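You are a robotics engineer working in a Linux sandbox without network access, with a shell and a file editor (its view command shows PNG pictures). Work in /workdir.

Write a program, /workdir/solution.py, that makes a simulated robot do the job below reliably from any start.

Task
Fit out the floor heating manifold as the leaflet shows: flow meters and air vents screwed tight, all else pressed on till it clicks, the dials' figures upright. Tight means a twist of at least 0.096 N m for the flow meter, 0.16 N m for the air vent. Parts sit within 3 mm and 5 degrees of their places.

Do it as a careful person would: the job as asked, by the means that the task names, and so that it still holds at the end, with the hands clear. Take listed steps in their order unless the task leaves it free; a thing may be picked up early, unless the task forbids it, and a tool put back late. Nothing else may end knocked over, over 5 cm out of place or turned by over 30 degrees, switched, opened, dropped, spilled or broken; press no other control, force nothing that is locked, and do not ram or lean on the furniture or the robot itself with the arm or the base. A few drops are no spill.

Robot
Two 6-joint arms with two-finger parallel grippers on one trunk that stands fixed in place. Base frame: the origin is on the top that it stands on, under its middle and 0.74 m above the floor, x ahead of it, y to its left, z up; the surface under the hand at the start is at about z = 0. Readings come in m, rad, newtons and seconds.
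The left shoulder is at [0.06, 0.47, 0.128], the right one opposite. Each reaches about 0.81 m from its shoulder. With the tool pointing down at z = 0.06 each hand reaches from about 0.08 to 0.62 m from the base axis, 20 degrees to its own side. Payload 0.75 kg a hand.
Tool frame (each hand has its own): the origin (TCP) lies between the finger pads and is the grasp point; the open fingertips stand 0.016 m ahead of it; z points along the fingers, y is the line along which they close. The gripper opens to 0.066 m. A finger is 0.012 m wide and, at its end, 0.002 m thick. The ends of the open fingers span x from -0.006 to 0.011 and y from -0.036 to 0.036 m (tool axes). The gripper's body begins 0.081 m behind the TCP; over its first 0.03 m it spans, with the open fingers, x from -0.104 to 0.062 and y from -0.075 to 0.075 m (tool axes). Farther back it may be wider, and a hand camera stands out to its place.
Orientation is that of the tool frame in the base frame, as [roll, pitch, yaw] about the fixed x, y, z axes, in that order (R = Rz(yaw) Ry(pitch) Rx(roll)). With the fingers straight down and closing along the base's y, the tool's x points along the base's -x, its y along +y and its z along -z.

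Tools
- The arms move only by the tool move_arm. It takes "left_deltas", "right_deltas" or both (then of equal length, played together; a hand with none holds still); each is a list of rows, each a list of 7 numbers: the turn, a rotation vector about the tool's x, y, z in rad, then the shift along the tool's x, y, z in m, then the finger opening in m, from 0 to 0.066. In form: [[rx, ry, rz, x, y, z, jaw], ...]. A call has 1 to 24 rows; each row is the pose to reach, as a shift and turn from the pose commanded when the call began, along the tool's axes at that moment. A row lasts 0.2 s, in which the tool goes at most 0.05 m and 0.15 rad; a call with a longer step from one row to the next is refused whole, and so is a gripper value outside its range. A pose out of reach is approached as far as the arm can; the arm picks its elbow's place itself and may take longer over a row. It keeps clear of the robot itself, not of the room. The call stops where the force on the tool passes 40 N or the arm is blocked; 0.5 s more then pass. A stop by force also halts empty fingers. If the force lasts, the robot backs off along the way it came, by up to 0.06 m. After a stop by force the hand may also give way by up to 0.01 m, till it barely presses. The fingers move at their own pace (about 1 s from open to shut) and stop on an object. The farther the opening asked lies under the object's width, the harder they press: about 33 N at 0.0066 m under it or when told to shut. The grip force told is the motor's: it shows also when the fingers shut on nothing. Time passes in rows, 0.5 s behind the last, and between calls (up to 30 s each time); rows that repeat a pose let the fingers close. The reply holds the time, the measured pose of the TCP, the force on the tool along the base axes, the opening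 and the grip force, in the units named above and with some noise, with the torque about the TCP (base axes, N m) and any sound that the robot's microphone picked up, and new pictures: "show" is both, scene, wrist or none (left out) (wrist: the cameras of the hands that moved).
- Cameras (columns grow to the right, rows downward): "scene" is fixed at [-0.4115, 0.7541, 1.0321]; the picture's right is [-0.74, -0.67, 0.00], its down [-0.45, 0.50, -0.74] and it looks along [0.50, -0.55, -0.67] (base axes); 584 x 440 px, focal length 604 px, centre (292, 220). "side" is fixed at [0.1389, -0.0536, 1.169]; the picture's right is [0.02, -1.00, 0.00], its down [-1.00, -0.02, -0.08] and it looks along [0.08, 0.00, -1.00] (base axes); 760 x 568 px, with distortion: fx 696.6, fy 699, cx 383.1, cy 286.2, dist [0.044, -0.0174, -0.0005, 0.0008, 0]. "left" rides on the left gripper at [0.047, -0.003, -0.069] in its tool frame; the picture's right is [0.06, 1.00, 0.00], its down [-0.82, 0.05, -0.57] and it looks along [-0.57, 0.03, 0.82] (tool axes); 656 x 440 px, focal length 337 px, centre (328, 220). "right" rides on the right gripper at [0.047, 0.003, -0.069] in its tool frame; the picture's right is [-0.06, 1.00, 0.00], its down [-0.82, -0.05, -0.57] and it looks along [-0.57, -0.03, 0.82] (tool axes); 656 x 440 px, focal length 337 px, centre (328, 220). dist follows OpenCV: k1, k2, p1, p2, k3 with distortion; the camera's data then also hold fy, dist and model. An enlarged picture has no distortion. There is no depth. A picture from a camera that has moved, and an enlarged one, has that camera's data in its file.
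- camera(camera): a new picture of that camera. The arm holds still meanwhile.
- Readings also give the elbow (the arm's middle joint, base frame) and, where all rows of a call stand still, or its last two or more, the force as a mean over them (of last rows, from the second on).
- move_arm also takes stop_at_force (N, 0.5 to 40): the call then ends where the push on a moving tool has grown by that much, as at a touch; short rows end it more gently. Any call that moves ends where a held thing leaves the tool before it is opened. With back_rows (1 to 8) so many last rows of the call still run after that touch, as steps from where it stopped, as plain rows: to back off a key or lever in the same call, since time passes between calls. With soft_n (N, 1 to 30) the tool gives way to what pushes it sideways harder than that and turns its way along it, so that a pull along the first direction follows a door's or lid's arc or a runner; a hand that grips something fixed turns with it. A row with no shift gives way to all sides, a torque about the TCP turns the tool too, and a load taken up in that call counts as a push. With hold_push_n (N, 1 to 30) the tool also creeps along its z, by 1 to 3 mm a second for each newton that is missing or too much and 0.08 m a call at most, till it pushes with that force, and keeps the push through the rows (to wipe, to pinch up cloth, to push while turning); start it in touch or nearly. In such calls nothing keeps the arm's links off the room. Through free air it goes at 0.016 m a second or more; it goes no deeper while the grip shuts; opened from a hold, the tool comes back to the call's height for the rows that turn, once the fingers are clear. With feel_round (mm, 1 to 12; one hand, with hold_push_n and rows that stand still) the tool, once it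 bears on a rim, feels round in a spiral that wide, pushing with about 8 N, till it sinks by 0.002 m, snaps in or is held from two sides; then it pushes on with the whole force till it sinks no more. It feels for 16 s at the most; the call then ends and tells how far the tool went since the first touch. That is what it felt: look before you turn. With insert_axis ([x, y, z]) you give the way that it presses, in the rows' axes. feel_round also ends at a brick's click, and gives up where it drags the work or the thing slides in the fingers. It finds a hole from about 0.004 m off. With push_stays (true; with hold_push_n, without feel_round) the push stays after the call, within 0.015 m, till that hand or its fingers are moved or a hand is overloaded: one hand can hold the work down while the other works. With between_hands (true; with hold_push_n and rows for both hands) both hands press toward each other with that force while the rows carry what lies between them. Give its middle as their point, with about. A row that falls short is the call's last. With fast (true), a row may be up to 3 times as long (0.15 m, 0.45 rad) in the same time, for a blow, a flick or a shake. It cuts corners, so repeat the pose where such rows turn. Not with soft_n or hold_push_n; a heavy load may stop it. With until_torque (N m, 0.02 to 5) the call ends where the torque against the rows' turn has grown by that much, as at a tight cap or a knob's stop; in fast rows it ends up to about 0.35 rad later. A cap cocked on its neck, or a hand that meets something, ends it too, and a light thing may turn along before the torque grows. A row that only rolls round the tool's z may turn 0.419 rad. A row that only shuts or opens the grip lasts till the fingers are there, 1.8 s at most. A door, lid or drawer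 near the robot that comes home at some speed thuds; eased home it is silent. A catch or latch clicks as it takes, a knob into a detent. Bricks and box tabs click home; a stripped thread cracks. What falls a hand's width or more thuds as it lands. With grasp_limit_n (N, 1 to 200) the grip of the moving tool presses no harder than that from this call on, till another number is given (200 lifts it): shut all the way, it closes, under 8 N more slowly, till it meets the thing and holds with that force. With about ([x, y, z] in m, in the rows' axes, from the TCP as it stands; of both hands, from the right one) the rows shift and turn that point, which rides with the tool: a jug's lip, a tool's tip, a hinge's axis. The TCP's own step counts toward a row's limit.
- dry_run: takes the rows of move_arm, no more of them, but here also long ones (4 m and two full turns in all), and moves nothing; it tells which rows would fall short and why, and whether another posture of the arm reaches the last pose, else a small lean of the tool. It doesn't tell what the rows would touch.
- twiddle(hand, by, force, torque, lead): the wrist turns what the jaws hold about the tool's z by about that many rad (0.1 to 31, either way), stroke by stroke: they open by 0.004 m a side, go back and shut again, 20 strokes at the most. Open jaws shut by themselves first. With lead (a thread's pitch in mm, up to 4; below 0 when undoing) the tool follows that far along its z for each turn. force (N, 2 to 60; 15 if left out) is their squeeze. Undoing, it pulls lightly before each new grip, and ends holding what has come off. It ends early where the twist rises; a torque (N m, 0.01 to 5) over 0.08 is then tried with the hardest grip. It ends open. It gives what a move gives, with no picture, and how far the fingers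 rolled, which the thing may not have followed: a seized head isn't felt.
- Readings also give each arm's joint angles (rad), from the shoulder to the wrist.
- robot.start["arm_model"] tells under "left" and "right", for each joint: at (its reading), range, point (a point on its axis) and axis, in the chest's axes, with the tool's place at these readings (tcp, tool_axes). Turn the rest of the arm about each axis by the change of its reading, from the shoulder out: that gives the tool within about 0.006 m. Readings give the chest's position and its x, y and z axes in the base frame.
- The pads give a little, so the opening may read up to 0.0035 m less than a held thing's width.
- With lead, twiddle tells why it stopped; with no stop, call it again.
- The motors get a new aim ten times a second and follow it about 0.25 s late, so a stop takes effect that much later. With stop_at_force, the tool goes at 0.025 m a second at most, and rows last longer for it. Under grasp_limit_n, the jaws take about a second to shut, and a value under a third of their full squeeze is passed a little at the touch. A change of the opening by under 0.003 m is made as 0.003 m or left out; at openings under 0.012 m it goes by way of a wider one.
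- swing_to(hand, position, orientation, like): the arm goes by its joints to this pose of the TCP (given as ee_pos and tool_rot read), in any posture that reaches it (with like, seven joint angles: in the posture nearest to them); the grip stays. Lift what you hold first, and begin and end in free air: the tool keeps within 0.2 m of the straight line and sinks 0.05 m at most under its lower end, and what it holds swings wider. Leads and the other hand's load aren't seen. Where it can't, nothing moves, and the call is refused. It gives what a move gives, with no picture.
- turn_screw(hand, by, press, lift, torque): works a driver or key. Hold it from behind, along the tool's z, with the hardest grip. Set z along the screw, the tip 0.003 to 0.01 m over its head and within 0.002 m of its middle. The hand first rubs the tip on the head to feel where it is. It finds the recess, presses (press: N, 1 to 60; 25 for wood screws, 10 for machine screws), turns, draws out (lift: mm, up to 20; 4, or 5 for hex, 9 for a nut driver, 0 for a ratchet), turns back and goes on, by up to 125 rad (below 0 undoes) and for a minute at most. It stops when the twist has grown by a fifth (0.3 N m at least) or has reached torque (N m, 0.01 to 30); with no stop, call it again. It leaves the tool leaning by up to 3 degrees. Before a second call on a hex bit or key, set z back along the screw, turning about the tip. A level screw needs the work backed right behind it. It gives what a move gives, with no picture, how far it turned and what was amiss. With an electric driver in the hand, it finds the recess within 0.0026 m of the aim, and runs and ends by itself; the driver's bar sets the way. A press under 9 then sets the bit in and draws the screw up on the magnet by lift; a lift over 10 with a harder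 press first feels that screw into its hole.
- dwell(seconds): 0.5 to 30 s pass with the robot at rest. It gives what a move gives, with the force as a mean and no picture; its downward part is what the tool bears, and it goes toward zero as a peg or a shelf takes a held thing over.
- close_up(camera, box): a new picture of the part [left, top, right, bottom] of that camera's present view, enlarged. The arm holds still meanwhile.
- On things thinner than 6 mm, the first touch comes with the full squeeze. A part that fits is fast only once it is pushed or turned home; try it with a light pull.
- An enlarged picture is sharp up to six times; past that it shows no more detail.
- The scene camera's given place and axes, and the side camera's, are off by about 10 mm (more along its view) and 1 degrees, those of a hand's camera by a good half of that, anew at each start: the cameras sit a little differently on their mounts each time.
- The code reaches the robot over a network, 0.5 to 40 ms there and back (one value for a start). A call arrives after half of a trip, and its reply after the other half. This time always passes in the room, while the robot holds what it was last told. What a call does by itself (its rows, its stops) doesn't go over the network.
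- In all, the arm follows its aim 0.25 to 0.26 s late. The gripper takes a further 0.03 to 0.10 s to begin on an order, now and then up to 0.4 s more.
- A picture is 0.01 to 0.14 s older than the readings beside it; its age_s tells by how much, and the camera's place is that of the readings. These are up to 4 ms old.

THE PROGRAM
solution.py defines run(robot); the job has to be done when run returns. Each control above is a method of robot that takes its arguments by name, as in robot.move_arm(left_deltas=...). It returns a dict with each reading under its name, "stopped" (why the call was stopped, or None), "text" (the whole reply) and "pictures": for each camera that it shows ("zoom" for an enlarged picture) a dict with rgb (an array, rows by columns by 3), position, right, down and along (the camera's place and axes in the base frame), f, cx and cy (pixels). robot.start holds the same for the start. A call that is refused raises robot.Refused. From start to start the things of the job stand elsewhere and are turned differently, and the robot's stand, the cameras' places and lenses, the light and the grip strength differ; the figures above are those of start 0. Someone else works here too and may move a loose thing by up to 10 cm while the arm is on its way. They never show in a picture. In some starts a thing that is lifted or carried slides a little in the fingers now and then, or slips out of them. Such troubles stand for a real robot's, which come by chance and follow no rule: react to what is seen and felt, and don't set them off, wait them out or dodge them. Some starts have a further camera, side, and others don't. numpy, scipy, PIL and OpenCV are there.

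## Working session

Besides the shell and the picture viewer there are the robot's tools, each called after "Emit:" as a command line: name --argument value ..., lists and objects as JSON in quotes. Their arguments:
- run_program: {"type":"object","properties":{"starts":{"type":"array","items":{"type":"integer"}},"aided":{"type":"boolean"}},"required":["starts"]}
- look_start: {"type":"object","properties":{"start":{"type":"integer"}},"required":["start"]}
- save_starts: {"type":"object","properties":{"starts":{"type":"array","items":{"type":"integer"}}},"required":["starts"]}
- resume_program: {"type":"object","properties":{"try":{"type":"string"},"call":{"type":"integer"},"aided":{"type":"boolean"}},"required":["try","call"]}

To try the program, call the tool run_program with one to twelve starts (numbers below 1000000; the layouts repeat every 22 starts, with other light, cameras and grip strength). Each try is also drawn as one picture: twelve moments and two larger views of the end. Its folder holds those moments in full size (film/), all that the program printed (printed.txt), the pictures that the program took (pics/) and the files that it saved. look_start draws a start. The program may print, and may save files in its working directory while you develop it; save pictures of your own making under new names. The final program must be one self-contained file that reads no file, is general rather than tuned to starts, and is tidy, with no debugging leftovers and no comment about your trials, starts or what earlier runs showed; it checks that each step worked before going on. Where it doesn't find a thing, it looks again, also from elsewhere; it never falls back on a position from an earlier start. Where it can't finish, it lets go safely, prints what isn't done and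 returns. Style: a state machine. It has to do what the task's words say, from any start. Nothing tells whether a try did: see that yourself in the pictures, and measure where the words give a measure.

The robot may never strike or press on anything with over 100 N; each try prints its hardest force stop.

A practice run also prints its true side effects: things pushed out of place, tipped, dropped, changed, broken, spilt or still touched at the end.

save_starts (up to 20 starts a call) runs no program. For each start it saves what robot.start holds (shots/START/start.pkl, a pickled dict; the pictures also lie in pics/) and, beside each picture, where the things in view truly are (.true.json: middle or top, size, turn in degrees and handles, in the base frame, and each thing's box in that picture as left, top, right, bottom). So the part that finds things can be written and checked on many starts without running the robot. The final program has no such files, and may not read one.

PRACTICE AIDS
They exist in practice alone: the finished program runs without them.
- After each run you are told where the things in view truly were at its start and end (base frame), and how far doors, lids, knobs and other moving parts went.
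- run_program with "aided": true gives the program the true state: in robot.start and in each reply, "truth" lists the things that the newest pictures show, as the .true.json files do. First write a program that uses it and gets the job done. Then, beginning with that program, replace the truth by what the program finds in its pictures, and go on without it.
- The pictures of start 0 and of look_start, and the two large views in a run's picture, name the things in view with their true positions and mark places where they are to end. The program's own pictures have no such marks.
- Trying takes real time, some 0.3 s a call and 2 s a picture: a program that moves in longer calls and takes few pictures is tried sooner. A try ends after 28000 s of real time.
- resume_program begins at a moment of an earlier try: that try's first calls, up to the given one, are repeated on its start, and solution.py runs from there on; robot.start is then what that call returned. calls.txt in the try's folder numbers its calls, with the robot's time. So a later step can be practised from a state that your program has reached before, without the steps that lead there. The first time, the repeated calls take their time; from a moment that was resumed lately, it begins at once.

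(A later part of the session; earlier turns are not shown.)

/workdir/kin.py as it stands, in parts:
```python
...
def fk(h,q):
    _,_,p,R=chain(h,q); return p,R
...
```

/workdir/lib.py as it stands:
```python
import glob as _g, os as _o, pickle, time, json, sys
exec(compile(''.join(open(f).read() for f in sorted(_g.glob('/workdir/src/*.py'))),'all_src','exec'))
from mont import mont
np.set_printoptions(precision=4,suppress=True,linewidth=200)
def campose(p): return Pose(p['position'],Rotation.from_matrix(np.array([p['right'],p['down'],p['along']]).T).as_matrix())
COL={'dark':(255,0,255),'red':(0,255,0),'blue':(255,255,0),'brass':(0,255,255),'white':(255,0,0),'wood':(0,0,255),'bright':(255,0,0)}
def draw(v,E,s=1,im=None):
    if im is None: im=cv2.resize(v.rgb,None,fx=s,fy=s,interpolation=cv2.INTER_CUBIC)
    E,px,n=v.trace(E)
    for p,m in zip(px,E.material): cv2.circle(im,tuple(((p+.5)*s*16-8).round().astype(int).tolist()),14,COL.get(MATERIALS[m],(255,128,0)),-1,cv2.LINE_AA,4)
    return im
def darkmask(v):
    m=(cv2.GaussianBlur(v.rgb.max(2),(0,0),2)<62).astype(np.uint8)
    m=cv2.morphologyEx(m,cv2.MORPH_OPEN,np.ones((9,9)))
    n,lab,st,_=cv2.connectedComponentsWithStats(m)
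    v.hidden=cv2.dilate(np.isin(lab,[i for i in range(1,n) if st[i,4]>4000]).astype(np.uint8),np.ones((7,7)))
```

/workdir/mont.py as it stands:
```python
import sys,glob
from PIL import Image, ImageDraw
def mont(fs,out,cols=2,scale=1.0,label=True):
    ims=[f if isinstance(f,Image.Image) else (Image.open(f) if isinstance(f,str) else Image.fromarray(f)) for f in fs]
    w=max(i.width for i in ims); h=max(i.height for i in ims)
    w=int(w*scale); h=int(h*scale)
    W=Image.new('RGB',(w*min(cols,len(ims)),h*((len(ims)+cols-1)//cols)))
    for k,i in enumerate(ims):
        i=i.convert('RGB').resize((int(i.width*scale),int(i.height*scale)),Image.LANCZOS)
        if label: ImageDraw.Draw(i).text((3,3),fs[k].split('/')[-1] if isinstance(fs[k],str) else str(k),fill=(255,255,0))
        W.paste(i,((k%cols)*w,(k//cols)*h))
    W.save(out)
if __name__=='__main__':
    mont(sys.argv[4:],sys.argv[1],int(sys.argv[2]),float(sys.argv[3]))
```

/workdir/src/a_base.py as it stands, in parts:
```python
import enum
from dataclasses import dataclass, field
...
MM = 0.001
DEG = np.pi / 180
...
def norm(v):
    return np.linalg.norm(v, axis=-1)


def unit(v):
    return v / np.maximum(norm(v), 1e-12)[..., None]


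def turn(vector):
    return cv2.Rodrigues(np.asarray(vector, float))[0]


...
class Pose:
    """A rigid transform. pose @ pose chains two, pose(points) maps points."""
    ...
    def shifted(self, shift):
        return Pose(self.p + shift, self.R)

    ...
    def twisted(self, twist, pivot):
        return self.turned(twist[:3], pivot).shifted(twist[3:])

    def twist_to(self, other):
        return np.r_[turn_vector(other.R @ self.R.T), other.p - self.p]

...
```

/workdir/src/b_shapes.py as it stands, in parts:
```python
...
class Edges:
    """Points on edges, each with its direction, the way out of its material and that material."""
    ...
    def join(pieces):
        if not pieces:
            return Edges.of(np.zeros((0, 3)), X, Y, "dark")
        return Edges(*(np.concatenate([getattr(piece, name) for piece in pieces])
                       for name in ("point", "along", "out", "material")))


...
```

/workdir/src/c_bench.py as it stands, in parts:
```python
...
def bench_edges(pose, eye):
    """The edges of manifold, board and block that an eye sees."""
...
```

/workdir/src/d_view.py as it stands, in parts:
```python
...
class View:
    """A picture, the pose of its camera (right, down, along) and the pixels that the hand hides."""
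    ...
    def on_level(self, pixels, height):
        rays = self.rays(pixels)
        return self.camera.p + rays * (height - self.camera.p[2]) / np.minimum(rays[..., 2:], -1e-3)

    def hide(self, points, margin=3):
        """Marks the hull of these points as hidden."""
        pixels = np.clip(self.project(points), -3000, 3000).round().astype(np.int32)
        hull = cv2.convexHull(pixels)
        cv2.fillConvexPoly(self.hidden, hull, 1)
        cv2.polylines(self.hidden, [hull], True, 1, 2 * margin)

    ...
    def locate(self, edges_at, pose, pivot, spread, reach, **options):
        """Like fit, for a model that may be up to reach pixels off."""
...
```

```bash
cd /workdir && cat > plot.py <<'EOF'
import numpy as np, cv2
def plot(series,w=400,h=300,title='',dots=True):
    im=np.full((h,w,3),255,np.uint8); A=np.concatenate([np.c_[x,y] for x,y in series]); lo,hi=A.min(0),A.max(0); hi=np.where(hi>lo,hi,lo+1)
    f=lambda x,y: np.c_[40+(np.array(x)-lo[0])/(hi[0]-lo[0])*(w-50),h-20-(np.array(y)-lo[1])/(hi[1]-lo[1])*(h-40)].round().astype(np.int32)
    cv2.polylines(im,[f([lo[0],hi[0]],[0,0])],False,(200,200,200))
    for (x,y),c in zip(series,[(220,0,0),(0,160,0),(0,0,220),(200,120,0),(160,0,160),(0,160,160)]*9):
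        p=f(x,y); cv2.polylines(im,[p],False,c,1,cv2.LINE_AA)
        if dots:
            for a in p: cv2.circle(im,tuple(a.tolist()),2,c,-1)
    for t,o in(('%.3g'%hi[1],(0,20)),('%.3g'%lo[1],(0,h-22)),('%.3g'%lo[0],(35,h-4)),('%.3g'%hi[0],(w-45,h-4)),(title,(w//3,14))): cv2.putText(im,t,o,0,.4,(0,0,0),1,cv2.LINE_AA)
    return im
EOF
cat > t10.py <<'EOF'
from lib import *
from plot import plot
D=[pickle.load(open(f'runs/009_start{s}/out.pkl','rb')) for s in(1,2,3)]
ims=[]
for j in range(6):
    ims.append(plot([([(o[1][j]-q0[j])*1e3 for o in out if o[0]=='tri'],[(o[1][j]-o[2][j])*1e3 for o in out if o[0]=='tri']) for q0,out in D],title='joint %d cmd-read'%j))
mont(ims,'v/a.png',3)
for q0,out in D:
    for a,o in list(zip(out,out[1:]))[39:]: print(o[0],((o[1]-a[1])*1e3).round(),((o[1]-o[2])*1e3).round(),np.round(o[3]-a[3],1),o[4])
    print()
EOF
python3 t10.py
```

```text
tri [4. 4. 4. 4. 4. 4.] [ 4. -9.  2. -3.  3.  8.] 0.7 [0.6, 0.4, 1.3]
hold [0. 0. 0. 0. 0. 0.] [ 4. -9. -2. -3.  3.  8.] 0.7 [0.4, 0.4, 2.1]
hold [0. 0. 0. 0. 0. 0.] [ 4. -9. -2. -3.  3.  8.] 0.8 [0.2, 0.9, 1.9]
hold [0. 0. 0. 0. 0. 0.] [ 4. -9. -2. -3.  3.  8.] 0.7 [0.9, 0.9, 1.7]
jump [  4.  -4.  19.   3. -16.  11.] [  1. -13.   5.   2.  -6.   3.] 0.9 [1.5, 3.0, 1.3]
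jump [ 35.  32. -40. -41.  -3. -10.] [  4.  -5. -16.  -7.  -2.  -2.] 0.9 [-2.0, -3.5, -0.9]
jump [-109.  -35.  -16.   16.    2.  -11.] [  2. -35.  -8.   2.  -5.  -0.] 1.0 [0.7, 0.8, -3.3]
jump [82. 38. 34. 63. -4. 20.] [ 0. -2. -4.  2. -1.  5.] 0.9 [0.7, 1.0, 1.4]
jump [ 15. -28. -18. -69.   6.  -4.] [  3. -30. -13.  -3.   1.   2.] 0.9 [0.2, -0.4, -3.0]
jump [-57.  -9.  18.  44.  20.   4.] [ -2. -32.   4.   5.   7.   3.] 1.0 [3.9, 5.7, 0.5]
jump [ 11.   2.  28.  29. -44.  35.] [  3. -32.   5.   2.  -9.   7.] 0.9 [4.2, 4.9, 1.3]
jump [ 60.  27. -16. -54.  82.  13.] [  5. -10.  -6.  -3.  -3.   6.] 1.1 [-1.6, -1.8, -0.3]
jump [ 14.  16.   3. -27. -44. -39.] [  7. -10.  -3.  -5.  -6.  -0.] 1.0 [-1.1, -1.6, 0.9]
jump [-93. -28.   2.  57. -35. -40.] [  1. -28.  -5.   1.  -4.   2.] 0.9 [4.9, 5.4, 0.6]
dither [ 26. -47.  39. -36.  45.  12.] [  1. -21.  -1.   2.  -1.   3.] 2.7 [2.6, 3.1, 2.3]
dither [ 61.  75. -33. -51.  -8.  28.] [  0. -21.  -2.  -4.  -3.   2.] 2.7 [2.4, 3.0, 0.9]
dither [-17. -58.  36.  26. -21.   8.] [  0. -19. -10.  -1.  -3.   3.] 2.8 [-0.2, -0.5, -1.9]
dither [-29.  79. -49.  21.   9. -61.] [ -2. -13.  -8.  -1.  -4.  -1.] 2.8 [0.3, 0.0, 0.8]
dither [-40. -41.  12.  58. -11.  83.] [  2. -16.  -8.   2.  -6.  -1.] 2.7 [-1.8, -1.8, -1.3]

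tri [4. 4. 4. 4. 4. 4.] [ 4. -9.  5. -1. -4.  4.] 0.7 [-0.8, 0.2, 0.2]
hold [0. 0. 0. 0. 0. 0.] [  4. -10.   5.  -1.  -4.   4.] 0.7 [-1.2, -1.8, 0.7]
hold [0. 0. 0. 0. 0. 0.] [  4. -10.   5.  -1.  -4.   4.] 0.7 [-0.9, -0.6, -0.3]
hold [0. 0. 0. 0. 0. 0.] [  4. -10.   5.  -1.  -6.   4.] 0.8 [-0.4, -1.1, 0.0]
jump [  4.  -4.  19.   3. -16.  11.] [  2. -14.   1.   2.  -3.  -1.] 0.9 [2.3, 3.2, 1.5]
jump [ 35.  32. -40. -41.  -3. -10.] [  2.  -7. -14.  -6.  -2.  -4.] 0.9 [-2.6, -5.0, -2.3]
jump [-109.  -35.  -16.   16.    2.  -11.] [ -2. -35.  -9.   2.  -5.   2.] 0.9 [0.3, 1.4, -2.2]
jump [82. 38. 34. 63. -4. 20.] [  0. -13.  10.   2.  -8.   5.] 0.9 [1.3, 0.9, 2.9]
jump [ 15. -28. -18. -69.   6.  -4.] [  3. -35.  -8.  -3.  -4.   2.] 1.0 [2.7, 1.4, -1.9]
jump [-57.  -9.  18.  44.  20.   4.] [ -0. -29.   0.   1.   7.   3.] 0.9 [3.8, 5.3, 1.3]
jump [ 11.   2.  28.  29. -44.  35.] [  4. -27.  11.   2. -12.   4.] 0.9 [2.1, 3.7, 2.0]
jump [ 60.  27. -16. -54.  82.  13.] [ -2. -10.  -6.   1.  -3.   4.] 0.9 [-2.2, -4.1, -3.1]
jump [ 14.  16.   3. -27. -44. -39.] [ 2. -6. -3. -2. -4. -7.] 0.9 [-1.0, -1.3, 0.9]
jump [-93. -28.   2.  57. -35. -40.] [  1. -33.   1.   3. -12.   0.] 0.9 [0.7, 2.0, -0.6]
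dither [ 26. -47.  39. -36.  45.  12.] [  1. -16.  -6.   2.  -6.   3.] 2.8 [-1.4, -2.0, -1.0]
dither [ 61.  75. -33. -51.  -8.  28.] [  0. -21.  -0.   1.  -7.   1.] 2.8 [0.4, 1.4, 0.8]
dither [-17. -58.  36.  26. -21.   8.] [ -1. -17. -10.   4.  -5.   4.] 2.7 [-1.3, -1.2, -1.2]
dither [-29.  79. -49.  21.   9. -61.] [  1. -20.  -6.  -1.  -4.   4.] 2.7 [0.3, 0.8, 0.1]
dither [-40. -41.  12.  58. -11.  83.] [  2. -21.  -4.  -0.  -4.   1.] 2.7 [-0.2, -0.9, -0.6]

tri [4. 4. 4. 4. 4. 4.] [ 2. -7. -4.  3.  1.  6.] 0.8 [-0.5, 0.9, 2.5]
hold [0. 0. 0. 0. 0. 0.] [ 2. -7. -5.  3.  1.  6.] 0.7 [0.2, 0.7, 1.2]
hold [0. 0. 0. 0. 0. 0.] [ 2. -7. -7.  3.  1.  6.] 0.7 [0.9, -0.1, 1.0]
hold [0. 0. 0. 0. 0. 0.] [ 2. -7. -7.  3.  1.  6.] 0.7 [0.1, 0.8, 0.6]
jump [  4.  -4.  19.   3. -16.  11.] [ -1. -11.   3.   6.  -6.   1.] 1.0 [0.2, 1.7, 1.5]
jump [ 35.  32. -40. -41.  -3. -10.] [  2.  -9. -16.  -2.  -2.  -4.] 0.9 [-3.0, -4.0, -1.8]
jump [-109.  -35.  -16.   16.    2.  -11.] [ -2. -28. -20.   3.   2.  -1.] 0.9 [-0.4, 0.9, -2.0]
jump [82. 38. 34. 63. -4. 20.] [ 0. -7.  1.  2. -1.  5.] 0.9 [-0.1, -0.4, 2.0]
jump [ 15. -28. -18. -69.   6.  -4.] [ -1. -30. -13.  -2.   1.  -5.] 1.0 [0.3, 1.1, -2.6]
jump [-57.  -9.  18.  44.  20.   4.] [ -2. -30.   0.   3.   4.  -1.] 0.9 [4.3, 5.0, 0.7]
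jump [ 11.   2.  28.  29. -44.  35.] [ -1. -27.  -2.   4.  -2.   0.] 1.0 [3.7, 5.0, 1.7]
jump [ 60.  27. -16. -54.  82.  13.] [ -2.  -5. -11.  -3.   2.   4.] 0.9 [-2.9, -3.9, -2.6]
jump [ 14.  16.   3. -27. -44. -39.] [-0. -5. -3. -2. -6. -4.] 1.0 [-1.5, -1.7, 0.9]
jump [-93. -28.   2.  57. -35. -40.] [ -4. -33.  -1.   6. -17.  -5.] 0.9 [0.4, 0.7, -1.9]
dither [ 26. -47.  39. -36.  45.  12.] [  6. -14.  -2.  -2.  -6.   3.] 2.7 [-0.2, -1.1, -0.5]
dither [ 61.  75. -33. -51.  -8.  28.] [ -2. -26.   5.  -4.  -7.   4.] 2.7 [2.1, 1.8, 0.4]
dither [-17. -58.  36.  26. -21.   8.] [  4. -22.  -5.  -0.  -3.   4.] 2.7 [1.5, 1.2, -0.3]
dither [-29.  79. -49.  21.   9. -61.] [  3. -18.  -8.   1.   0.   3.] 2.8 [-0.8, -0.6, 0.4]
dither [-40. -41.  12.  58. -11.  83.] [  2. -19.  -8.   5.  -3.   1.] 2.7 [-0.4, -1.2, 0.1]
```

View /workdir/v/a.png

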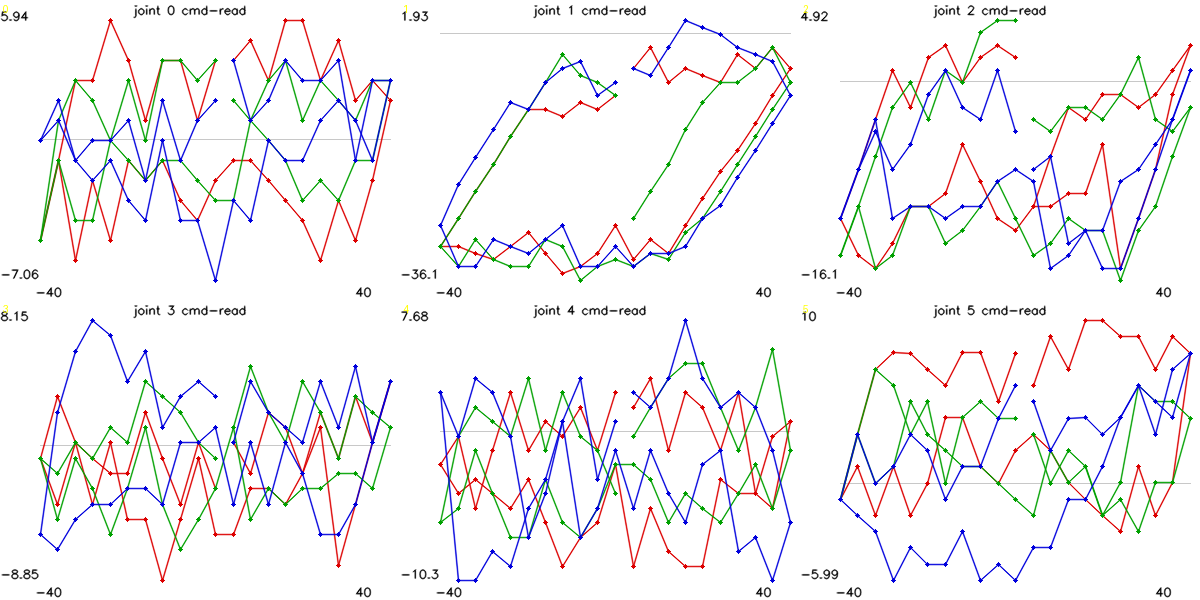

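```bash
cd /workdir && cat > t11.py <<'EOF'
from lib import *
from plot import plot
import kin
D=[pickle.load(open(f'runs/009_start{s}/out.pkl','rb')) for s in(1,2,3)]
ims=[]
def tw(o): 
    t=Pose(*kin.fk('right',o[1])).twist_to(Pose(*kin.fk('right',o[2]))); R=turn(-Z*0.946); return np.r_[R@t[:3],R@t[3:]]*1e3
for j in range(6):
    ims.append(plot([(range(43),[tw(o)[j] for o in out[1:44]]) for q0,out in D],title='twist %d read-cmd'%j))
mont(ims,'v/a.png',3)
for q0,out in D:
    E=np.array([o[1]-o[2] for o in out[1:41]])*1e3; d=np.diff(E,axis=0); print(d.std(0)); print(np.corrcoef(d.T).round(1))
    print(np.diff(np.array([o[2] for o in out[1:41]])*1e3,axis=0).T.round().astype(int))
EOF
python3 t11.py
```

```text
[2.572  3.0365 3.1877 3.5401 3.3854 2.5615]
[[ 1.   0.3  0.1 -0.6  0.3  0.8]
 [ 0.3  1.   0.1 -0.1  0.6  0.3]
 [ 0.1  0.1  1.   0.  -0.3  0.3]
 [-0.6 -0.1  0.   1.  -0.1 -0.5]
 [ 0.3  0.6 -0.3 -0.1  1.   0.2]
 [ 0.8  0.3  0.3 -0.5  0.2  1. ]]
[[  3   6   1   4   7   2   7   3   5   0  -1  -6  -1  -6  -5  -5  -5  -4  -3  -2  -5  -6  -3  -5   0  -7   0  -9   0   0   0   4   1   6   7   1   4   7   1]
 [  1   9   2   5   5   0   6   1   7   0   0   0  -1   0   0   0  -6  -1  -9   0  -2  -3  -7  -7  -2  -2  -5  -5  -4   0   0   0   0   0   4   5   2   5   2]
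 [  0   0   5   2   4   5   3   2   2   0   2   0   0 -14   0  -4  -3  -4  -2  -5  -7  -7   0  -3  -4  -1  -2  -5  -7   0   0   0   7   0   3   7   2   3   5]
 [  6   0   5   7   0   7   0   7   0   0   0   0 -13  -1  -2  -5  -4  -1  -4  -9   0   0  -8  -4  -9   0  -8   0  -7   0   7   5   5   4   0   7   7   0   7]
 [  2   9   0   5   7   0  11   0   3   2  -5  -4  -5   2  -4  -5  -7   0 -11   0  -3  -2  -7  -7  -2  -5  -5  -3  -6   2   9   0   0   8   2   5   2   7   0]
 [  1   6   1   4   5   4   6   2   5   4  -2  -7   0  -5  -5  -5  -6  -5  -3  -2  -5  -7  -4   0  -2  -7  -1  -7  -2   0   0   3   4   5   5   2   4   7   1]]
[2.2412 3.3038 2.821  2.7638 2.9595 2.6066]
[[ 1.   0.1  0.3 -0.5  0.3  0.8]
 [ 0.1  1.   0.   0.3  0.5  0. ]
 [ 0.3  0.   1.  -0.3 -0.3  0.3]
 [-0.5  0.3 -0.3  1.   0.3 -0.5]
 [ 0.3  0.5 -0.3  0.3  1.   0.2]
 [ 0.8  0.   0.3 -0.5  0.2  1. ]]
[[  5   2   3   7   2   5   5   2   4   0  -4  -2  -5  -3  -6  -5  -5   0  -4  -5  -5  -4  -3  -5  -5   0  -4  -7   0  -2   2   5   6   1   7   0   4   5   3]
 [  0   0  -1   0   1   4   2   1   9   0   0   0   0   0  -2   0  -5  -2  -5  -3  -2  -9  -5   0  -4  -5  -7   0  -7   0   0   0   0   0   0   0   7   5   6]
 [  5   2   4   5   2   1   9   5   2   0   0  -2   0  -8  -4  -5  -2  -3  -7  -7  -2  -2  -3  -7  -4   0  -3  -9   0   0   0   0   2   7   0   5   0   3   4]
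 [  0   7   6   0   6   7   0   5   5   0  -5  -4  -3  -4  -3  -5  -2 -10   0  -2  -2  -7  -9   0  -1  -7  -6   0  -8   5   2   5   2   5   0   5   5   6   5]
 [  2   2   3   4   7   7   1   0  11   0  -7  -2  -2  -5  -5  -2  -7  -5  -4  -1  -2  -5  -7   0  -4  -7  -7   0  -3  -2   2   5   5   0   9   0   7   5   7]
 [  7   2   5   7   2  -2   5   4   5   0  -4  -1  -6  -3  -7  -3  -6   0  -5  -5  -5  -4  -5  -5  -6   0  -3  -7   0   0   0   5   7   2   9   0   3   5   4]]
[2.396  3.2261 3.3312 3.1492 4.2363 2.1542]
[[ 1.   0.  -0.  -0.6 -0.1  0.8]
 [ 0.   1.  -0.2  0.2  0.5  0.2]
 [-0.  -0.2  1.   0.3 -0.5  0.1]
 [-0.6  0.2  0.3  1.  -0.  -0.3]
 [-0.1  0.5 -0.5 -0.   1.  -0. ]
 [ 0.8  0.2  0.1 -0.3 -0.   1. ]]
[[  7   3   2   5   4   3   9   0   4   0  -6  -5  -3  -2  -4  -5   0  -5   0  -7  -4  -8   0  -5  -6  -3  -5  -6  -3   2   7   3   4   3   7   0   7   2   3]
 [  5   0   0   5   5   6   5   5   9   0   0   0   0  -2   0  -3  -4  -2  -7  -1  -4 -10  -2  -2  -5  -5   0  -4 -10  -2   0   0   0   5   0   2   3   9   2]
 [  3  11   3   4   0   3   2   2   0   0   0   0   0  -4  -7  -2  -3 -11  -5  -3  -2  -4  -3  -5  -4  -3 -12   0   0   0   1   7   2   0   2   7   5   0   9]
 [  0   6   5   5   0   7   0   9   0   0   0  -2  -4  -8  -6   0  -8   0  -9  -3  -4   0  -5  -4  -3  -4  -3  -2  -5  -4   0   2   5   7   2   9   2   3   5]
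 [  5   2   0   8   6   3   5   7   9   0  -7  -3 -11  -3   0  -6  -7   0  -8   0  -2 -12   0  -2   0  -5  -2  -4 -17   7   0   5   7  11   1  -1   1  11   0]
 [  7   2   4   5   3   2   7   0   3   0  -5  -5  -2  -1  -2  -4  -1  -4  -2  -5  -3  -7  -2  -4  -5  -2  -7  -5  -5   0   7   3   2   5   7   2   4   1   2]]
```

View /workdir/v/a.png

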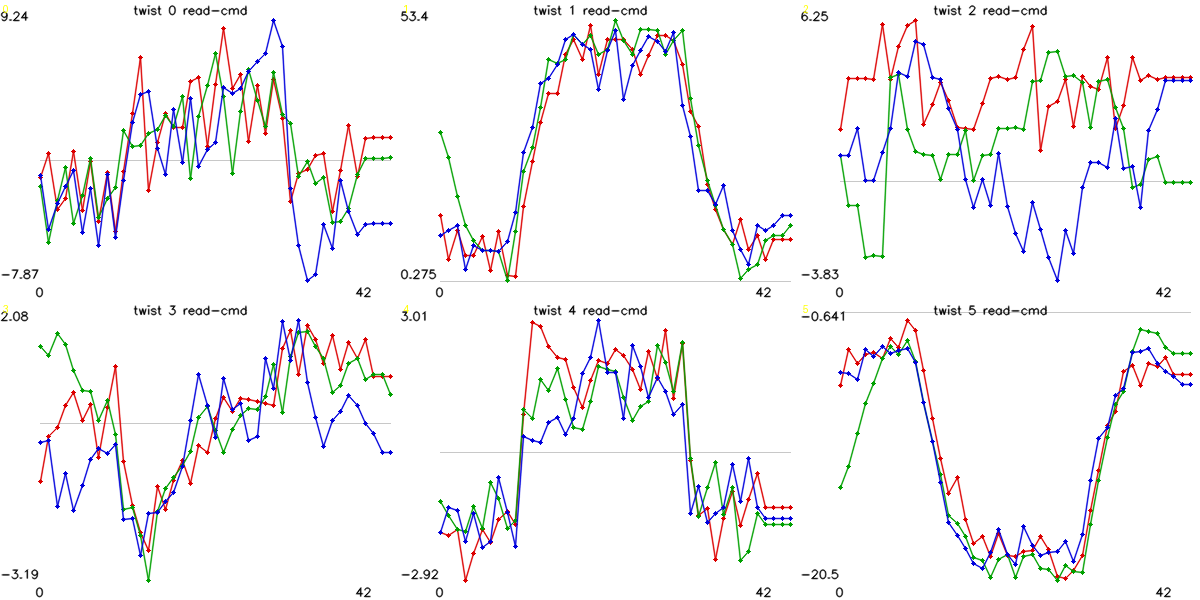

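```bash
cd /workdir && python3 - <<'EOF'
import pickle,numpy as np
s=pickle.load(open('shots/1/start.pkl','rb'))
print(s['arm_model']['left']); print({k:v for k,v in s['pictures']['left'].items() if k!='rgb'})
print(s['text'][:600])
EOF
cat runs/006_start1/solution.py; python3 t7.py
```

```text
{'at': [0.40247, -0.15446, 0.0, 1.39277, -0.0014, 1.9162, 0.40055], 'range': [[-3.05433, 3.05433], [-1.81514, 1.22173], [0.0, 0.0], [0.03491, 3.10669], [-3.05433, 3.05433], [-1.8326, 2.19911], [-3.05433, 3.05433]], 'point': [[0.06, 0.47, -0.048], [0.06, 0.47, 0.0], [0.06, 0.47, 0.0], [0.0717, 0.465, 0.3056], [0.2456, 0.391, 0.3709], [0.3326, 0.3539, 0.4035], [0.3314, 0.3546, 0.2988]], 'axis': [[0.0, 0.0, -1.0], [0.3917, 0.9201, 0.0], [0.0, 0.0, 0.0], [0.3917, 0.9201, 0.0], [-0.8697, 0.3703, -0.3264], [0.3913, 0.9202, 0.0013], [0.0115, -0.0063, 0.9999]], 'slides': [False, False, False, False, False, False, False], 'tcp': [0.3304, 0.3552, 0.2038], 'tool_axes': [[-0.9999, 0.0008, 0.0107], [0.0008, 1.0, 0.0062], [-0.0107, 0.0063, -0.9999]]}
{'position': array([0.284 , 0.3516, 0.4013]), 'right': array([-0.0591,  0.9982,  0.0071]), 'down': array([0.8226, 0.0447, 0.5668]), 'along': array([ 0.5654,  0.0393, -0.8238]), 'f': 337.0, 'cx': 328.0, 'cy': 220.0, 'age_s': 0.125}
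clock: 0.0
left_ee_pos: [0.3306, 0.3552, 0.3317]
left_tool_rot: [3.135, -0.01, -3.142]
left_ft_force: [-0.3, -0.3, 0.1]
left_ft_torque: [0.02, 0.01, 0.0]
left_opening: 0.066
left_gripper_force: 0.0
left_joint angles: [0.403, -0.154, 0.0, 1.393, -0.002, 1.916, 0.4]
left_elbow: [0.072, 0.4648, 0.434]
right_ee_pos: [0.3006, -0.4701, 0.3249]
right_tool_rot: [3.14, -0.012, 3.141]
right_ft_force: [-0.1, 1.6, -0.2]
right_ft_torque: [0.01, -0.01, 0.01]
right_opening: 0.066
right_gripper_force: 0.0
right_joint angles: [-0.002, -0.333, 0.0, 1.587, 0.002, 1.902, -0.002]
right_elbow: [0.0181, -0.4699, 0.4
import os,sys,time
def run(robot):
    t0=time.time()
    sys.path.insert(0,'/workdir')
    from dev import Dev,down,np,rv
    import kin
    d=Dev(robot)
    rng=np.random.default_rng(int(robot.start['left_ee_pos'][0]*1e4))
    d.swing('right',[0.30,-0.55,0.3],down(0))
    for h,sg in (('left',1),('right',-1)):
        n=0
        while n<20:
            if h=='left': p=np.array([rng.uniform(.2,.42),rng.uniform(-.06,.36),rng.uniform(.15,.25)])
            else: p=np.array([rng.uniform(.2,.42),rng.uniform(-.3,.0),rng.uniform(.15,.25)])
            R=rv(np.r_[rng.normal(size=2)*0.3,0])@down(rng.uniform(-150,60)*sg)
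            if R[2,2]>-0.75: continue
            q=kin.ik(h,p,R)
            if q is None or (q<kin.LIM[:,0]+.1).any() or (q>kin.LIM[:,1]-.1).any() or q[2]<.5 or abs(q[3])>1.3: continue
            c=p+R@[.047,0,-.069]; a=R@[-.45,0,.89]; t=c+a*(0.05-c[2])/a[2]
            if abs(t[0]-.35)>.09 or not -0.22<t[1]<0.3: continue
            if (p+R@[-.11,0,-.08])[0]>0.55: continue
            try: d.swing(h,p,R,like=kin.uncanon(h,q))
            except robot.Refused as e: print(e); continue
            if n%5==4:
                d.go(h,jaw=[0.045,0.03,0.0,0.066][n//5],hold=2)
            d.pic(h); n+=1
        d.swing(h,[0.30,0.55*sg,0.3],down(0))
    d.save()
    print('T',t0,time.time())
left [ 0.0468 -0.0028 -0.0691 -0.4902 -0.4617  1.4596] [0.0008 0.0005 0.0007 0.0009 0.0008 0.0009] 
 fk err [-0.0228 -0.0256 -0.0914 -0.0003 -0.0417 -0.05  ] [0.257  0.2803 0.2821 0.0563 0.0581 0.0652]
right [ 0.0471  0.0028 -0.068  -0.4689 -0.498   1.5744] [0.0005 0.0005 0.0003 0.0009 0.0009 0.0008] 
 fk err [-0.0934  0.023  -0.0758 -0.0019 -0.0376  0.0424] [0.232  0.2831 0.2935 0.0532 0.0547 0.0567]
1 bench [ 0.3576 -0.0743 -0.0137  0.0015]
  l off [-0.8  0.   0.5 -0.   0.   0.3] mount [-0.  -0.3  0. ] [-1.  -1.1 -4.2] flex [ 0.01 -0.16  0.32  0.3  -0.41] res [0.13 0.12 0.1  0.44 0.5  0.91]
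  r off [ 0.5  1.1 -0.  -3.5  4.   1.5] mount [-0.6  0.1  0.1] [1.8 1.8 3.8] flex [-0.04 -0.13  0.22  0.34 -0.38] res [0.3  0.18 0.13 0.65 0.49 1.37]
2 bench [ 0.3673 -0.1213 -0.0003  0.0027]
  l off [ 1.3 -0.1  0.3 -3.7 -0.7  1.2] mount [-0.1 -0.3  0. ] [ 0.9  3.8 -3.5] flex [-0.02  0.01 -0.51 -0.03 -0.51] res [0.21 0.14 0.08 0.57 0.92 0.76]
  r off [-0.2 -0.3  0.6  0.2 -1.1  0.8] mount [ 0.3 -0.4  0. ] [-2.3  2.3 -8.4] flex [ 0.   -0.04  0.28 -0.06 -0.14] res [0.08 0.16 0.08 0.63 0.24 0.31]
3 bench [ 0.3163  0.0284 -0.0027  0.001 ]
  l off [ 0.1  0.2 -0.2 -0.9 -0.6 -2.5] mount [ 0.2  0.1 -0.1] [ 1.5 -3.3 -0.6] flex [-0.02 -0.    0.56  0.25  0.17] res [0.17 0.12 0.13 0.41 0.5  0.54]
  r off [-0.   0.2  0.  -0.8  0.4  1.1] mount [-0.4 -0.2  0. ] [ 0.6 -3.6 -2.3] flex [ 0.01 -0.03  0.41  0.49 -0.68] res [0.13 0.08 0.13 0.58 0.3  0.64]
4 bench [ 0.3199  0.0305 -0.0068  0.0003]
  l off [-1.6  0.9 -2.4  3.8 -1.   0.9] mount [-0.   0.2  0. ] [ 8.8  0.8 -8.8] flex [ 0.01  0.36  0.36 -0.3  -0.56] res [0.11 0.12 0.08 0.6  0.95 0.52]
  r off [ 0.3  0.8 -0.  -1.9 -1.   5.8] mount [0.2 0.4 0.1] [4.  4.  1.4] flex [-0.04  0.04 -0.23 -0.58 -0.03] res [0.14 1.26 0.1  2.28 0.58 1.9 ]
5 bench [ 0.3692 -0.1172  0.0102  0.0011]
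  l off [ 0.5  0.2 -0.7  0.3  0.4 -0.5] mount [ 0.6 -0.1 -0. ] [ 2.   0.3 -2.6] flex [ 0.    0.21  0.1  -0.2  -0.19] res [0.16 0.11 0.12 0.43 0.66 0.61]
  r off [ 1.8  0.2 -0.2 -3.1 -2.3 -1.9] mount [ 0.1 -0.1 -0.1] [ 2.1 -3.6  4.6] flex [-0.02 -0.01  0.82  0.28 -1.02] res [0.11 0.12 0.11 0.49 0.47 0.49]
6 bench [ 0.3602 -0.1202 -0.0056  0.0018]
  l off [ 0.4 -0.3  0.2 -1.5  0.5  3.7] mount [0.  0.5 0.1] [ 8.3 -0.1 -2.1] flex [0.01 0.   0.02 0.46 0.11] res [0.14 0.12 0.06 0.73 0.72 0.59]
  r off [-0.7  0.1  0.2  1.2  1.9  0.8] mount [-0.4  0.2  0. ] [4.  2.  1.8] flex [-0.01 -0.05 -0.18 -0.02 -0.43] res [0.08 0.14 0.08 0.49 0.36 0.31]
```

```bash
cd /workdir && cat > src/e_hand.py <<'EOF'


# ---------------------------------------------------------------- arm and hand

HANDS = ("left", "right")
SIDE = {"left": 1, "right": -1}
UPPER_ARM, FOREARM, HAND_LENGTH = np.array([0.05955, 0, 0.3]), 0.3, 0.1998
JOINT_RANGE = np.array([[-3.05, 3.05], [-1.81, 1.22], [0.04, 3.10], [-3.05, 3.05], [0.2, 2.19], [-3.05, 3.05]]).T
JAW_OPEN = 66 * MM


def shoulder(hand):
    return np.array([0.06, 0.47 * SIDE[hand], 0.128])


def about_y(angle):
    c, s = math.cos(angle), math.sin(angle)
    return np.array([[c, 0, s], [0, 1, 0], [-s, 0, c]])


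def about_z(angle):
    c, s = math.cos(angle), math.sin(angle)
    return np.array([[c, -s, 0], [s, c, 0], [0, 0, 1]])


def links(hand, q):
    """Upper arm, forearm and tool at these six joint angles, as poses of shoulder, elbow and TCP."""
    upper = Pose(shoulder(hand), about_z(q[0]) @ about_y(q[1]))
    fore = upper @ Pose(UPPER_ARM, about_y(q[2]))
    wrist = fore @ Pose(FOREARM * Z, about_z(q[3]) @ about_y(q[4]) @ about_z(q[5]))
    return upper, fore, wrist.shifted(HAND_LENGTH * wrist.axis)


def forward(hand, q):
    return links(hand, q)[2]


def inverse(hand, pose):
    """The joint angles for a pose of the TCP, elbow up, or None where the arm is too short."""
    x, y, z = pose.p - HAND_LENGTH * pose.axis - shoulder(hand)
    upper, offset = math.hypot(*UPPER_ARM), math.atan2(UPPER_ARM[0], UPPER_ARM[2])
    cosine = (x * x + y * y + z * z - upper ** 2 - FOREARM ** 2) / (2 * upper * FOREARM)
    if abs(cosine) > 1:
        return None
    bend, waist = math.acos(cosine), math.atan2(y, x)
    lean = math.atan2(math.hypot(x, y), z) - math.atan2(FOREARM * math.sin(bend), upper + FOREARM * cosine)
    M = (about_z(waist) @ about_y(lean + bend)).T @ pose.R
    return np.array([waist, lean - offset, bend + offset, math.atan2(M[1, 2], M[0, 2]),
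                     math.acos(min(1, max(-1, M[2, 2]))), math.atan2(M[2, 1], -M[2, 0])])


def jacobian(function, values, step=1e-5):
    """How the pose that a function gives turns and shifts with each of its values."""
    here = function(values)
    columns = []
    for nudge in step * np.eye(len(values)):
        there = function(values + nudge)
        spin = there.R @ here.R.T
        columns.append(np.r_[spin[2, 1], spin[0, 2], spin[1, 0], there.p - here.p] / step)
    return np.array(columns).T


# Cross sections of a finger in mm, in tool axes: z, x from and to, y from and to beyond the half opening.
FINGER = np.array([[16, -0.5, 9.5, -0.6, 2], [0, -6, 13, 0.8, 7.5], [-30, -15.7, 18.9, 3.5, 20.3],
                   [-52, -26, 31, 5.5, 27]]) * MM


def finger_corners(jaw, side):
    return np.array([[x, side * (y + jaw / 2), z] for z, *rest in FINGER for x in rest[:2] for y in rest[2:]])


def finger_edges(jaw):
    """The outlines of the fingers as the hand's own camera sees them, in tool axes."""
    pieces = []
    for side in (-1, 1):
        inner, outer, tip, back, front = (np.array([x * MM, side * (y * MM + jaw / 2), z * MM]) for x, y, z in (
            (-0.54, -0.62, 16), (9.53, -0.62, 16), (9.53, 0.07, 16), (-15.7, 3.48, -30), (18.9, 20.25, -30)))
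        for start, end, inward, count in ((tip, front, -side * Y - X, 24), (inner, outer, side * Y - Z, 8),
                                          (inner, back, side * Y + X, 24)):
            share = (np.arange(count)[:, None] + 0.7) / (count + 0.4)
            pieces.append(Edges.of(start + share * (end - start), unit(end - start), inward, "bright"))
    return Edges.join(pieces)


def picture_pose(picture):
    axes = np.array([picture["right"], picture["down"], picture["along"]]).T
    return Pose(picture["position"], Rotation.from_matrix(axes).as_matrix())


def read_pose(reply, hand):
    return Pose(reply[f"{hand}_ee_pos"], Rotation.from_euler("xyz", reply[f"{hand}_tool_rot"]).as_matrix())


class Calibration:
    """A Kalman filter on where the hands and their cameras truly are, in the manifold's frame.

    Its state is the manifold's place (x, y, z, turn) and, for each hand, the offsets of
    the joints, the error of the camera's mount and a small error that holds near one posture only.
    """
    NEARBY = np.r_[[0.12 * DEG] * 3, [0.5 * MM] * 3]
    FLOOR = np.diag(np.r_[[0.05 * DEG] * 3, [0.15 * MM] * 3] ** 2)

    def __init__(self, start):
        per_hand = np.r_[np.array([1.2, 1, 1.2, 3, 3, 3, 0.5, 0.5, 0.3]) * DEG, [5 * MM] * 3, self.NEARBY]
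        self.covariance = np.diag(np.r_[0.05, 0.08, 1 * MM, 2 * DEG, per_hand, per_hand] ** 2)
        self.state = np.r_[0.33, -0.05, np.zeros(38)]
        self.slot = {hand: [slice(4 + 18 * i + k, 10 + 18 * i + k) for k in (0, 6, 12)] for i, hand in enumerate(HANDS)}
        self.drawn = {hand: read_pose(start, hand).inv @ picture_pose(start["pictures"][hand]) for hand in HANDS}
        self.posture = {hand: np.zeros(6) for hand in HANDS}

    def bench(self, state=None):
        state = self.state if state is None else state
        return Pose(state[:3], about_z(state[3]))

    def nearness(self, hand, q):
        return math.exp(-((q - self.posture[hand]) ** 2).sum() / 0.5)

    def tool(self, hand, q, state=None):
        """Where the TCP is when the joints read q."""
        state = self.state if state is None else state
        offsets, _, nearby = (state[part] for part in self.slot[hand])
        pose = self.bench(state).inv @ forward(hand, q + offsets)
        return pose.twisted(nearby * self.nearness(hand, q), pose.p)

    def mount(self, hand, state=None):
        state = self.state if state is None else state
        return self.drawn[hand].twisted(state[self.slot[hand][1]], self.drawn[hand].p)

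    def camera(self, hand, q, state=None):
        return self.tool(hand, q, state) @ self.mount(hand, state)

    def joints(self, hand, pose):
        """What the joints read when the TCP is at this pose, or None where the arm is too short."""
        offsets, _, nearby = (self.state[part] for part in self.slot[hand])
        q = inverse(hand, self.bench() @ pose)
        if q is not None and (nearness := self.nearness(hand, q - offsets)) > 0.01:
            q = inverse(hand, self.bench() @ pose.twisted(-nearness * nearby, pose.p))
        return None if q is None else q - offsets

    def move_to(self, hand, q):
        part, kept = self.slot[hand][2], self.nearness(hand, q)
        self.state[part] *= kept
        self.covariance[part] *= kept
        self.covariance[:, part] *= kept
        self.covariance[part, part] += np.diag(self.NEARBY ** 2) * (1 - kept ** 2)
        self.posture[hand] = q

    def seeming(self, camera_at, pivot):
        """Where a fixed point would seem to be to the camera as now believed, given the true state."""
        believed = camera_at(self.state)
        return lambda state: believed @ camera_at(state).inv @ Pose(pivot)

    def spread(self, camera_at, pivot):
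        slopes = jacobian(self.seeming(camera_at, pivot), self.state)
        return np.linalg.cholesky(slopes @ self.covariance @ slopes.T + self.FLOOR)

    def absorb(self, camera_at, pivot, fit):
        """Takes in the fit of a model that is known to lie at the origin."""
        seeming, seen = self.seeming(camera_at, pivot), fit.pose @ Pose(pivot)
        information = np.linalg.solve(np.eye(6) + fit.information @ self.FLOOR, fit.information)
        state = self.state
        for _ in range(3):
            slopes = jacobian(seeming, state)
            cross = self.covariance @ slopes.T
            gain = cross @ np.linalg.solve(np.eye(6) + information @ slopes @ cross, information)
            state = self.state + gain @ (seeming(state).twist_to(seen) + slopes @ (state - self.state))
        covariance = self.covariance - gain @ cross.T
        self.state, self.covariance = state, (covariance + covariance.T) / 2
EOF
sed -i 's/^import enum$/import enum\nimport math/' src/a_base.py
cat > t12.py <<'EOF'
from lib import *
def hidehand(v,T,jaw):
    for s in(-1,1): v.hide(T(finger_corners(jaw,s)),4)
def fingerfit(cal,h,pic,jaw):
    at=lambda st: cal.mount(h,st); v=View(pic,cal.mount(h)); E=finger_edges(jaw); piv=np.zeros(3)
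    S=cal.spread(at,piv); reach=3*norm(S[3:]).max()*337/.08
    f=v.locate(E.placed,Pose(),piv,S,reach,scales=(.9,.95,1,1.05,1.1)) if reach>12 else v.fit(E.placed,Pose(),piv,S,(6,3))
    if f.share>.6: cal.absorb(at,piv,f)
    return f
def benchfit(cal,h,pic,q,jaw):
    cal.move_to(h,q); at=lambda st: cal.camera(h,q,st); v=View(pic,cal.camera(h,q)); hidehand(v,cal.tool(h,q),jaw)
    piv=v.on_level(v.centre-[0,60],0.08); S=cal.spread(at,piv); reach=3*norm(S[3:]).max()*337/norm(piv-v.camera.p)
    ed=lambda P: bench_edges(P,v.camera.p)
    f=v.locate(ed,Pose(),piv,S,min(reach,250),turns=(-.08,0,.08),scales=(.93,1,1.07),shrink=3) if reach>12 else v.fit(ed,Pose(),piv,S,(10,3))
    t=Pose(piv).twist_to(f.pose@Pose(piv))
    if f.share>.55 and f.count>100: cal.absorb(at,piv,f)
    return f,t,reach,v
if __name__=='__main__':
  for s in map(int,sys.argv[1:]):
    start,log=pickle.load(open(f'runs/006_start{s}/log.pkl','rb')); cal=Calibration(start); L=start; T=[]
    for h in HANDS: print(h,fingerfit(cal,h,start['pictures'][h],start[h+'_opening']).share,cal.state[cal.slot[h][1]]*np.r_[[1/DEG]*3,[1e3]*3])
    for name,tag,k,r in log:
        if name!='camera': L=r; continue
        h=k['camera']; pic=r['pictures'][h]; q=inverse(h,picture_pose(pic)@cal.drawn[h].inv); t0=time.time()
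        f0=fingerfit(cal,h,pic,L[h+'_opening']); f,t,reach,v=benchfit(cal,h,pic,q,L[h+'_opening'])
        if len(sys.argv)==2: print(h[0],'%.2f | %.2f %d reach %.0f'%(f0.share,f.share,f.count,reach),(t*np.r_[[1/DEG]*3,[1e3]*3]).round(2),'%.2f'%(time.time()-t0))
        T.append(t*np.r_[[1/DEG]*3,[1e3]*3])
    T=np.array(T); print(s,'late rms',np.sqrt((np.r_[T[6:20],T[26:]]**2).mean(0)).round(2),cal.state[:4])
    for h in HANDS: print('  ',h,(cal.state[cal.slot[h][0]]/DEG).round(1),(cal.state[cal.slot[h][1]]*np.r_[[1/DEG]*3,[1e3]*3]).round(1))
EOF
python3 t12.py 1; python3 t12.py 2 3 4 5 6
```

```text
left 0.9858883023262024 [-0.119  -0.3989  0.0621 -0.7669 -0.5067 -2.5691]
right 0.9072314500808716 [-0.6085  0.1865  0.2597  2.9172  1.0761  4.0105]
l 0.95 | 0.80 496 reach 349 [  0.13   0.21   0.2   35.85 -22.9    2.38] 0.27
l 0.97 | 0.83 520 reach 14 [ 0.05  0.1   0.06  0.55  1.95 -1.11] 0.22
l 0.99 | 0.84 643 reach 7 [ 0.43  0.21 -0.36  0.7   0.92 -1.61] 0.06
l 1.00 | 0.83 545 reach 7 [-0.12  0.07  0.05 -0.65  0.42 -2.86] 0.06
l 0.97 | 0.83 559 reach 5 [ 0.33 -0.17  0.06  1.53 -0.08 -1.01] 0.06
l 1.00 | 0.85 571 reach 3 [-0.28  0.16  0.08 -1.37 -1.03  1.17] 0.06
l 0.92 | 0.79 577 reach 3 [-0.07 -0.05  0.18 -0.05 -0.25  0.47] 0.06
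l 0.98 | 0.98 173 reach 4 [ 0.12  0.    0.05 -0.92  1.22 -0.63] 0.06
l 1.00 | 0.89 278 reach 4 [-0.01 -0.18  0.04  0.88  0.43  0.31] 0.06
l 0.76 | 0.89 412 reach 3 [ 0.08 -0.05  0.06 -0.11  0.63 -0.3 ] 0.06
l 0.76 | 0.82 278 reach 3 [ 0.02  0.01 -0.06 -0.3   0.7  -0.04] 0.06
l 0.78 | 0.77 445 reach 3 [-0.05 -0.18  0.05  1.14 -0.78 -0.48] 0.06
l 0.74 | 0.82 373 reach 3 [ 0.11 -0.06 -0.02 -0.62  1.15 -0.83] 0.06
l 0.74 | 0.93 421 reach 3 [ 0.33  0.03 -0.05 -0.37  1.54 -0.89] 0.06
l 0.79 | 0.76 380 reach 3 [ 0.01 -0.1   0.02  0.85 -0.14 -0.34] 0.06
l 0.77 | 0.80 236 reach 3 [-0.09  0.   -0.02 -1.01  0.28 -0.71] 0.06
l 0.72 | 0.84 322 reach 3 [ 0.14 -0.01  0.02 -0.02  0.24 -0.54] 0.06
l 0.81 | 1.00 160 reach 3 [ 0.07 -0.05  0.04  0.01  0.79 -0.36] 0.06
l 0.75 | 0.97 145 reach 3 [-0.05  0.09 -0.05 -0.87  0.38  0.08] 0.06
l 0.93 | 0.88 584 reach 3 [ 0.02 -0.05 -0.03  0.66 -0.74 -0.56] 0.06
r 0.90 | 0.81 265 reach 112 [ 5.45  0.58  0.89 -7.13 20.36 -4.78] 0.21
r 0.93 | 0.88 726 reach 8 [ 0.1   0.22 -0.12 -0.83 -0.85  1.09] 0.06
r 0.93 | 0.87 721 reach 4 [ 0.17 -0.11  0.24  1.2   0.19 -0.27] 0.06
r 0.98 | 0.81 395 reach 4 [ 0.16 -0.14 -0.01  1.25 -0.34  0.33] 0.06
r 0.95 | 0.90 531 reach 4 [ 0.08 -0.12 -0.27 -1.01  0.55  0.4 ] 0.06
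r 0.98 | 0.83 250 reach 4 [ 0.07 -0.05  0.17 -0.22 -0.42  0.4 ] 0.06
r 0.96 | 0.91 508 reach 4 [-0.01  0.25 -0.14 -1.5   0.67  0.12] 0.06
r 1.00 | 0.88 813 reach 3 [-0.07 -0.   -0.02  0.22 -0.48 -0.32] 0.06
r 1.00 | 0.87 496 reach 3 [-0.27  0.21  0.03 -0.47 -1.62  0.1 ] 0.06
r 0.83 | 0.88 255 reach 3 [ 0.1  -0.01 -0.01  0.01  0.45 -0.38] 0.06
r 0.77 | 0.85 290 reach 3 [-0.19 -0.09  0.04 -0.69 -1.52  0.89] 0.06
r 0.84 | 0.88 259 reach 3 [ 0.14  0.03  0.04  0.71  0.47 -0.7 ] 0.06
r 0.75 | 0.87 588 reach 3 [ 0.27 -0.04 -0.08  1.29  0.4   1.01] 0.06
r 0.76 | 0.88 375 reach 4 [-0.05  0.09 -0.14 -0.29 -0.57 -0.57] 0.06
r 0.73 | 0.91 407 reach 3 [ 0.03 -0.12  0.06  0.09 -0.11  0.74] 0.06
r 0.71 | 0.34 407 reach 3 [ 0.2  -0.16  0.17  1.67  2.11 -0.98] 0.05
r 0.70 | 0.77 169 reach 3 [-0.09 -0.08  0.05  0.5  -1.09  0.71] 0.06
r 0.67 | 0.94 93 reach 3 [ 0.02 -0.1  -0.05  0.06 -0.16  0.9 ] 0.05
r 0.74 | 0.71 227 reach 3 [ 0.03 -0.03 -0.05  0.6  -0.43  0.88] 0.06
r 0.97 | 0.90 385 reach 4 [ 0.14  0.04  0.05 -0.42 -0.15 -0.63] 0.06
1 late rms [0.13 0.1  0.07 0.74 0.86 0.62] [ 0.3581 -0.0761  0.0007 -0.0158]
   left [-0.9  0.2 -0.3  0.  -0.   0.3] [-0.  -0.3  0.1 -1.  -0.3 -2.6]
   right [ 0.3  0.7 -0.2 -3.5  3.9  1.2] [-0.7  0.2  0.2  2.8  0.9  4.1]
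left 1.0 [-0.2912 -0.2251  0.0418  1.1079  3.2626  0.362 ]
right 0.9568877220153809 [ 0.2234 -0.5089 -0.1175 -1.8081  1.9466 -6.3246]
2 late rms [0.09 0.09 0.09 0.65 0.55 0.36] [ 0.368  -0.1213  0.0005 -0.0007]
   left [ 1.3 -0.3  0.2 -3.6 -0.6  1.1] [-0.1 -0.3  0.2  1.1  3.7  0.5]
   right [-0.3 -0.2  0.4  0.1 -1.1  0.9] [ 0.2 -0.4 -0.2 -2.   1.8 -6.5]
left 1.0 [ 0.3506  0.0222 -0.194   1.0008 -3.3449 -0.2493]
right 0.9074074029922485 [-0.276  -0.2249  0.3972  1.1185 -3.0682 -1.6518]
3 late rms [0.17 0.17 0.15 1.01 1.21 1.03] [ 0.33   -0.0169  0.      0.0168]
   left [ 1.7  0.5 -0.8 -0.9 -0.5 -1.7] [ 0.3  0.1 -0.3  0.8 -3.5 -0.2]
   right [-5.4  0.  -1.3 -3.3  2.9 -5. ] [-0.3 -0.1  0.5  0.9 -3.  -1.5]
left 1.0 [ -0.0993   0.3145  -0.007   10.6106   0.8051 -10.0098]
right 0.9074074029922485 [-0.2557  0.328   0.2348  5.0467  1.8535  1.2673]
4 late rms [0.6  0.43 0.51 3.25 4.58 4.63] [ 0.3349 -0.0326  0.0005 -0.0358]
   left [ 2.8 -0.4  0.7  3.6  0.2  6.8] [-0.1  0.2 -0.  10.6  0.8 -9.9]
   right [-1.8  0.3  0.4 -2.  -0.6  5. ] [-0.1  0.3  0.4  4.9  2.2  1.5]
left 0.9908257126808167 [ 0.2793 -0.0958 -0.1257  1.9377  0.8275 -1.4104]
right 1.0 [ 0.5001  0.0742 -0.1762  2.83   -2.3353  3.8653]
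5 late rms [0.17 0.11 0.12 0.61 0.82 0.74] [ 0.3685 -0.1173  0.0012  0.0106]
   left [ 0.6  0.2 -0.1  0.   0.6 -0.4] [ 0.4 -0.2 -0.   1.9  1.2 -1.4]
   right [ 1.9  0.1 -0.2 -3.2 -2.4 -1.5] [ 0.2  0.  -0.5  2.7 -3.1  4.1]
left 0.9583597183227539 [ 0.2287  0.5248 -0.2107  7.092  -0.2338 -1.1877]
right 0.9719626307487488 [-0.6946  0.3659  0.4203  4.3228  1.6998  2.5509]
6 late rms [0.09 0.07 0.05 0.43 0.47 0.41] [ 0.3606 -0.122   0.0005 -0.007 ]
   left [ 0.3 -0.1 -0.  -1.5  0.4  4.3] [ 0.   0.5 -0.4  7.  -0.7 -1.1]
   right [-0.8 -0.   0.2  1.3  2.   0.1] [-0.4  0.2  0.7  4.3  2.3  2.8]
```

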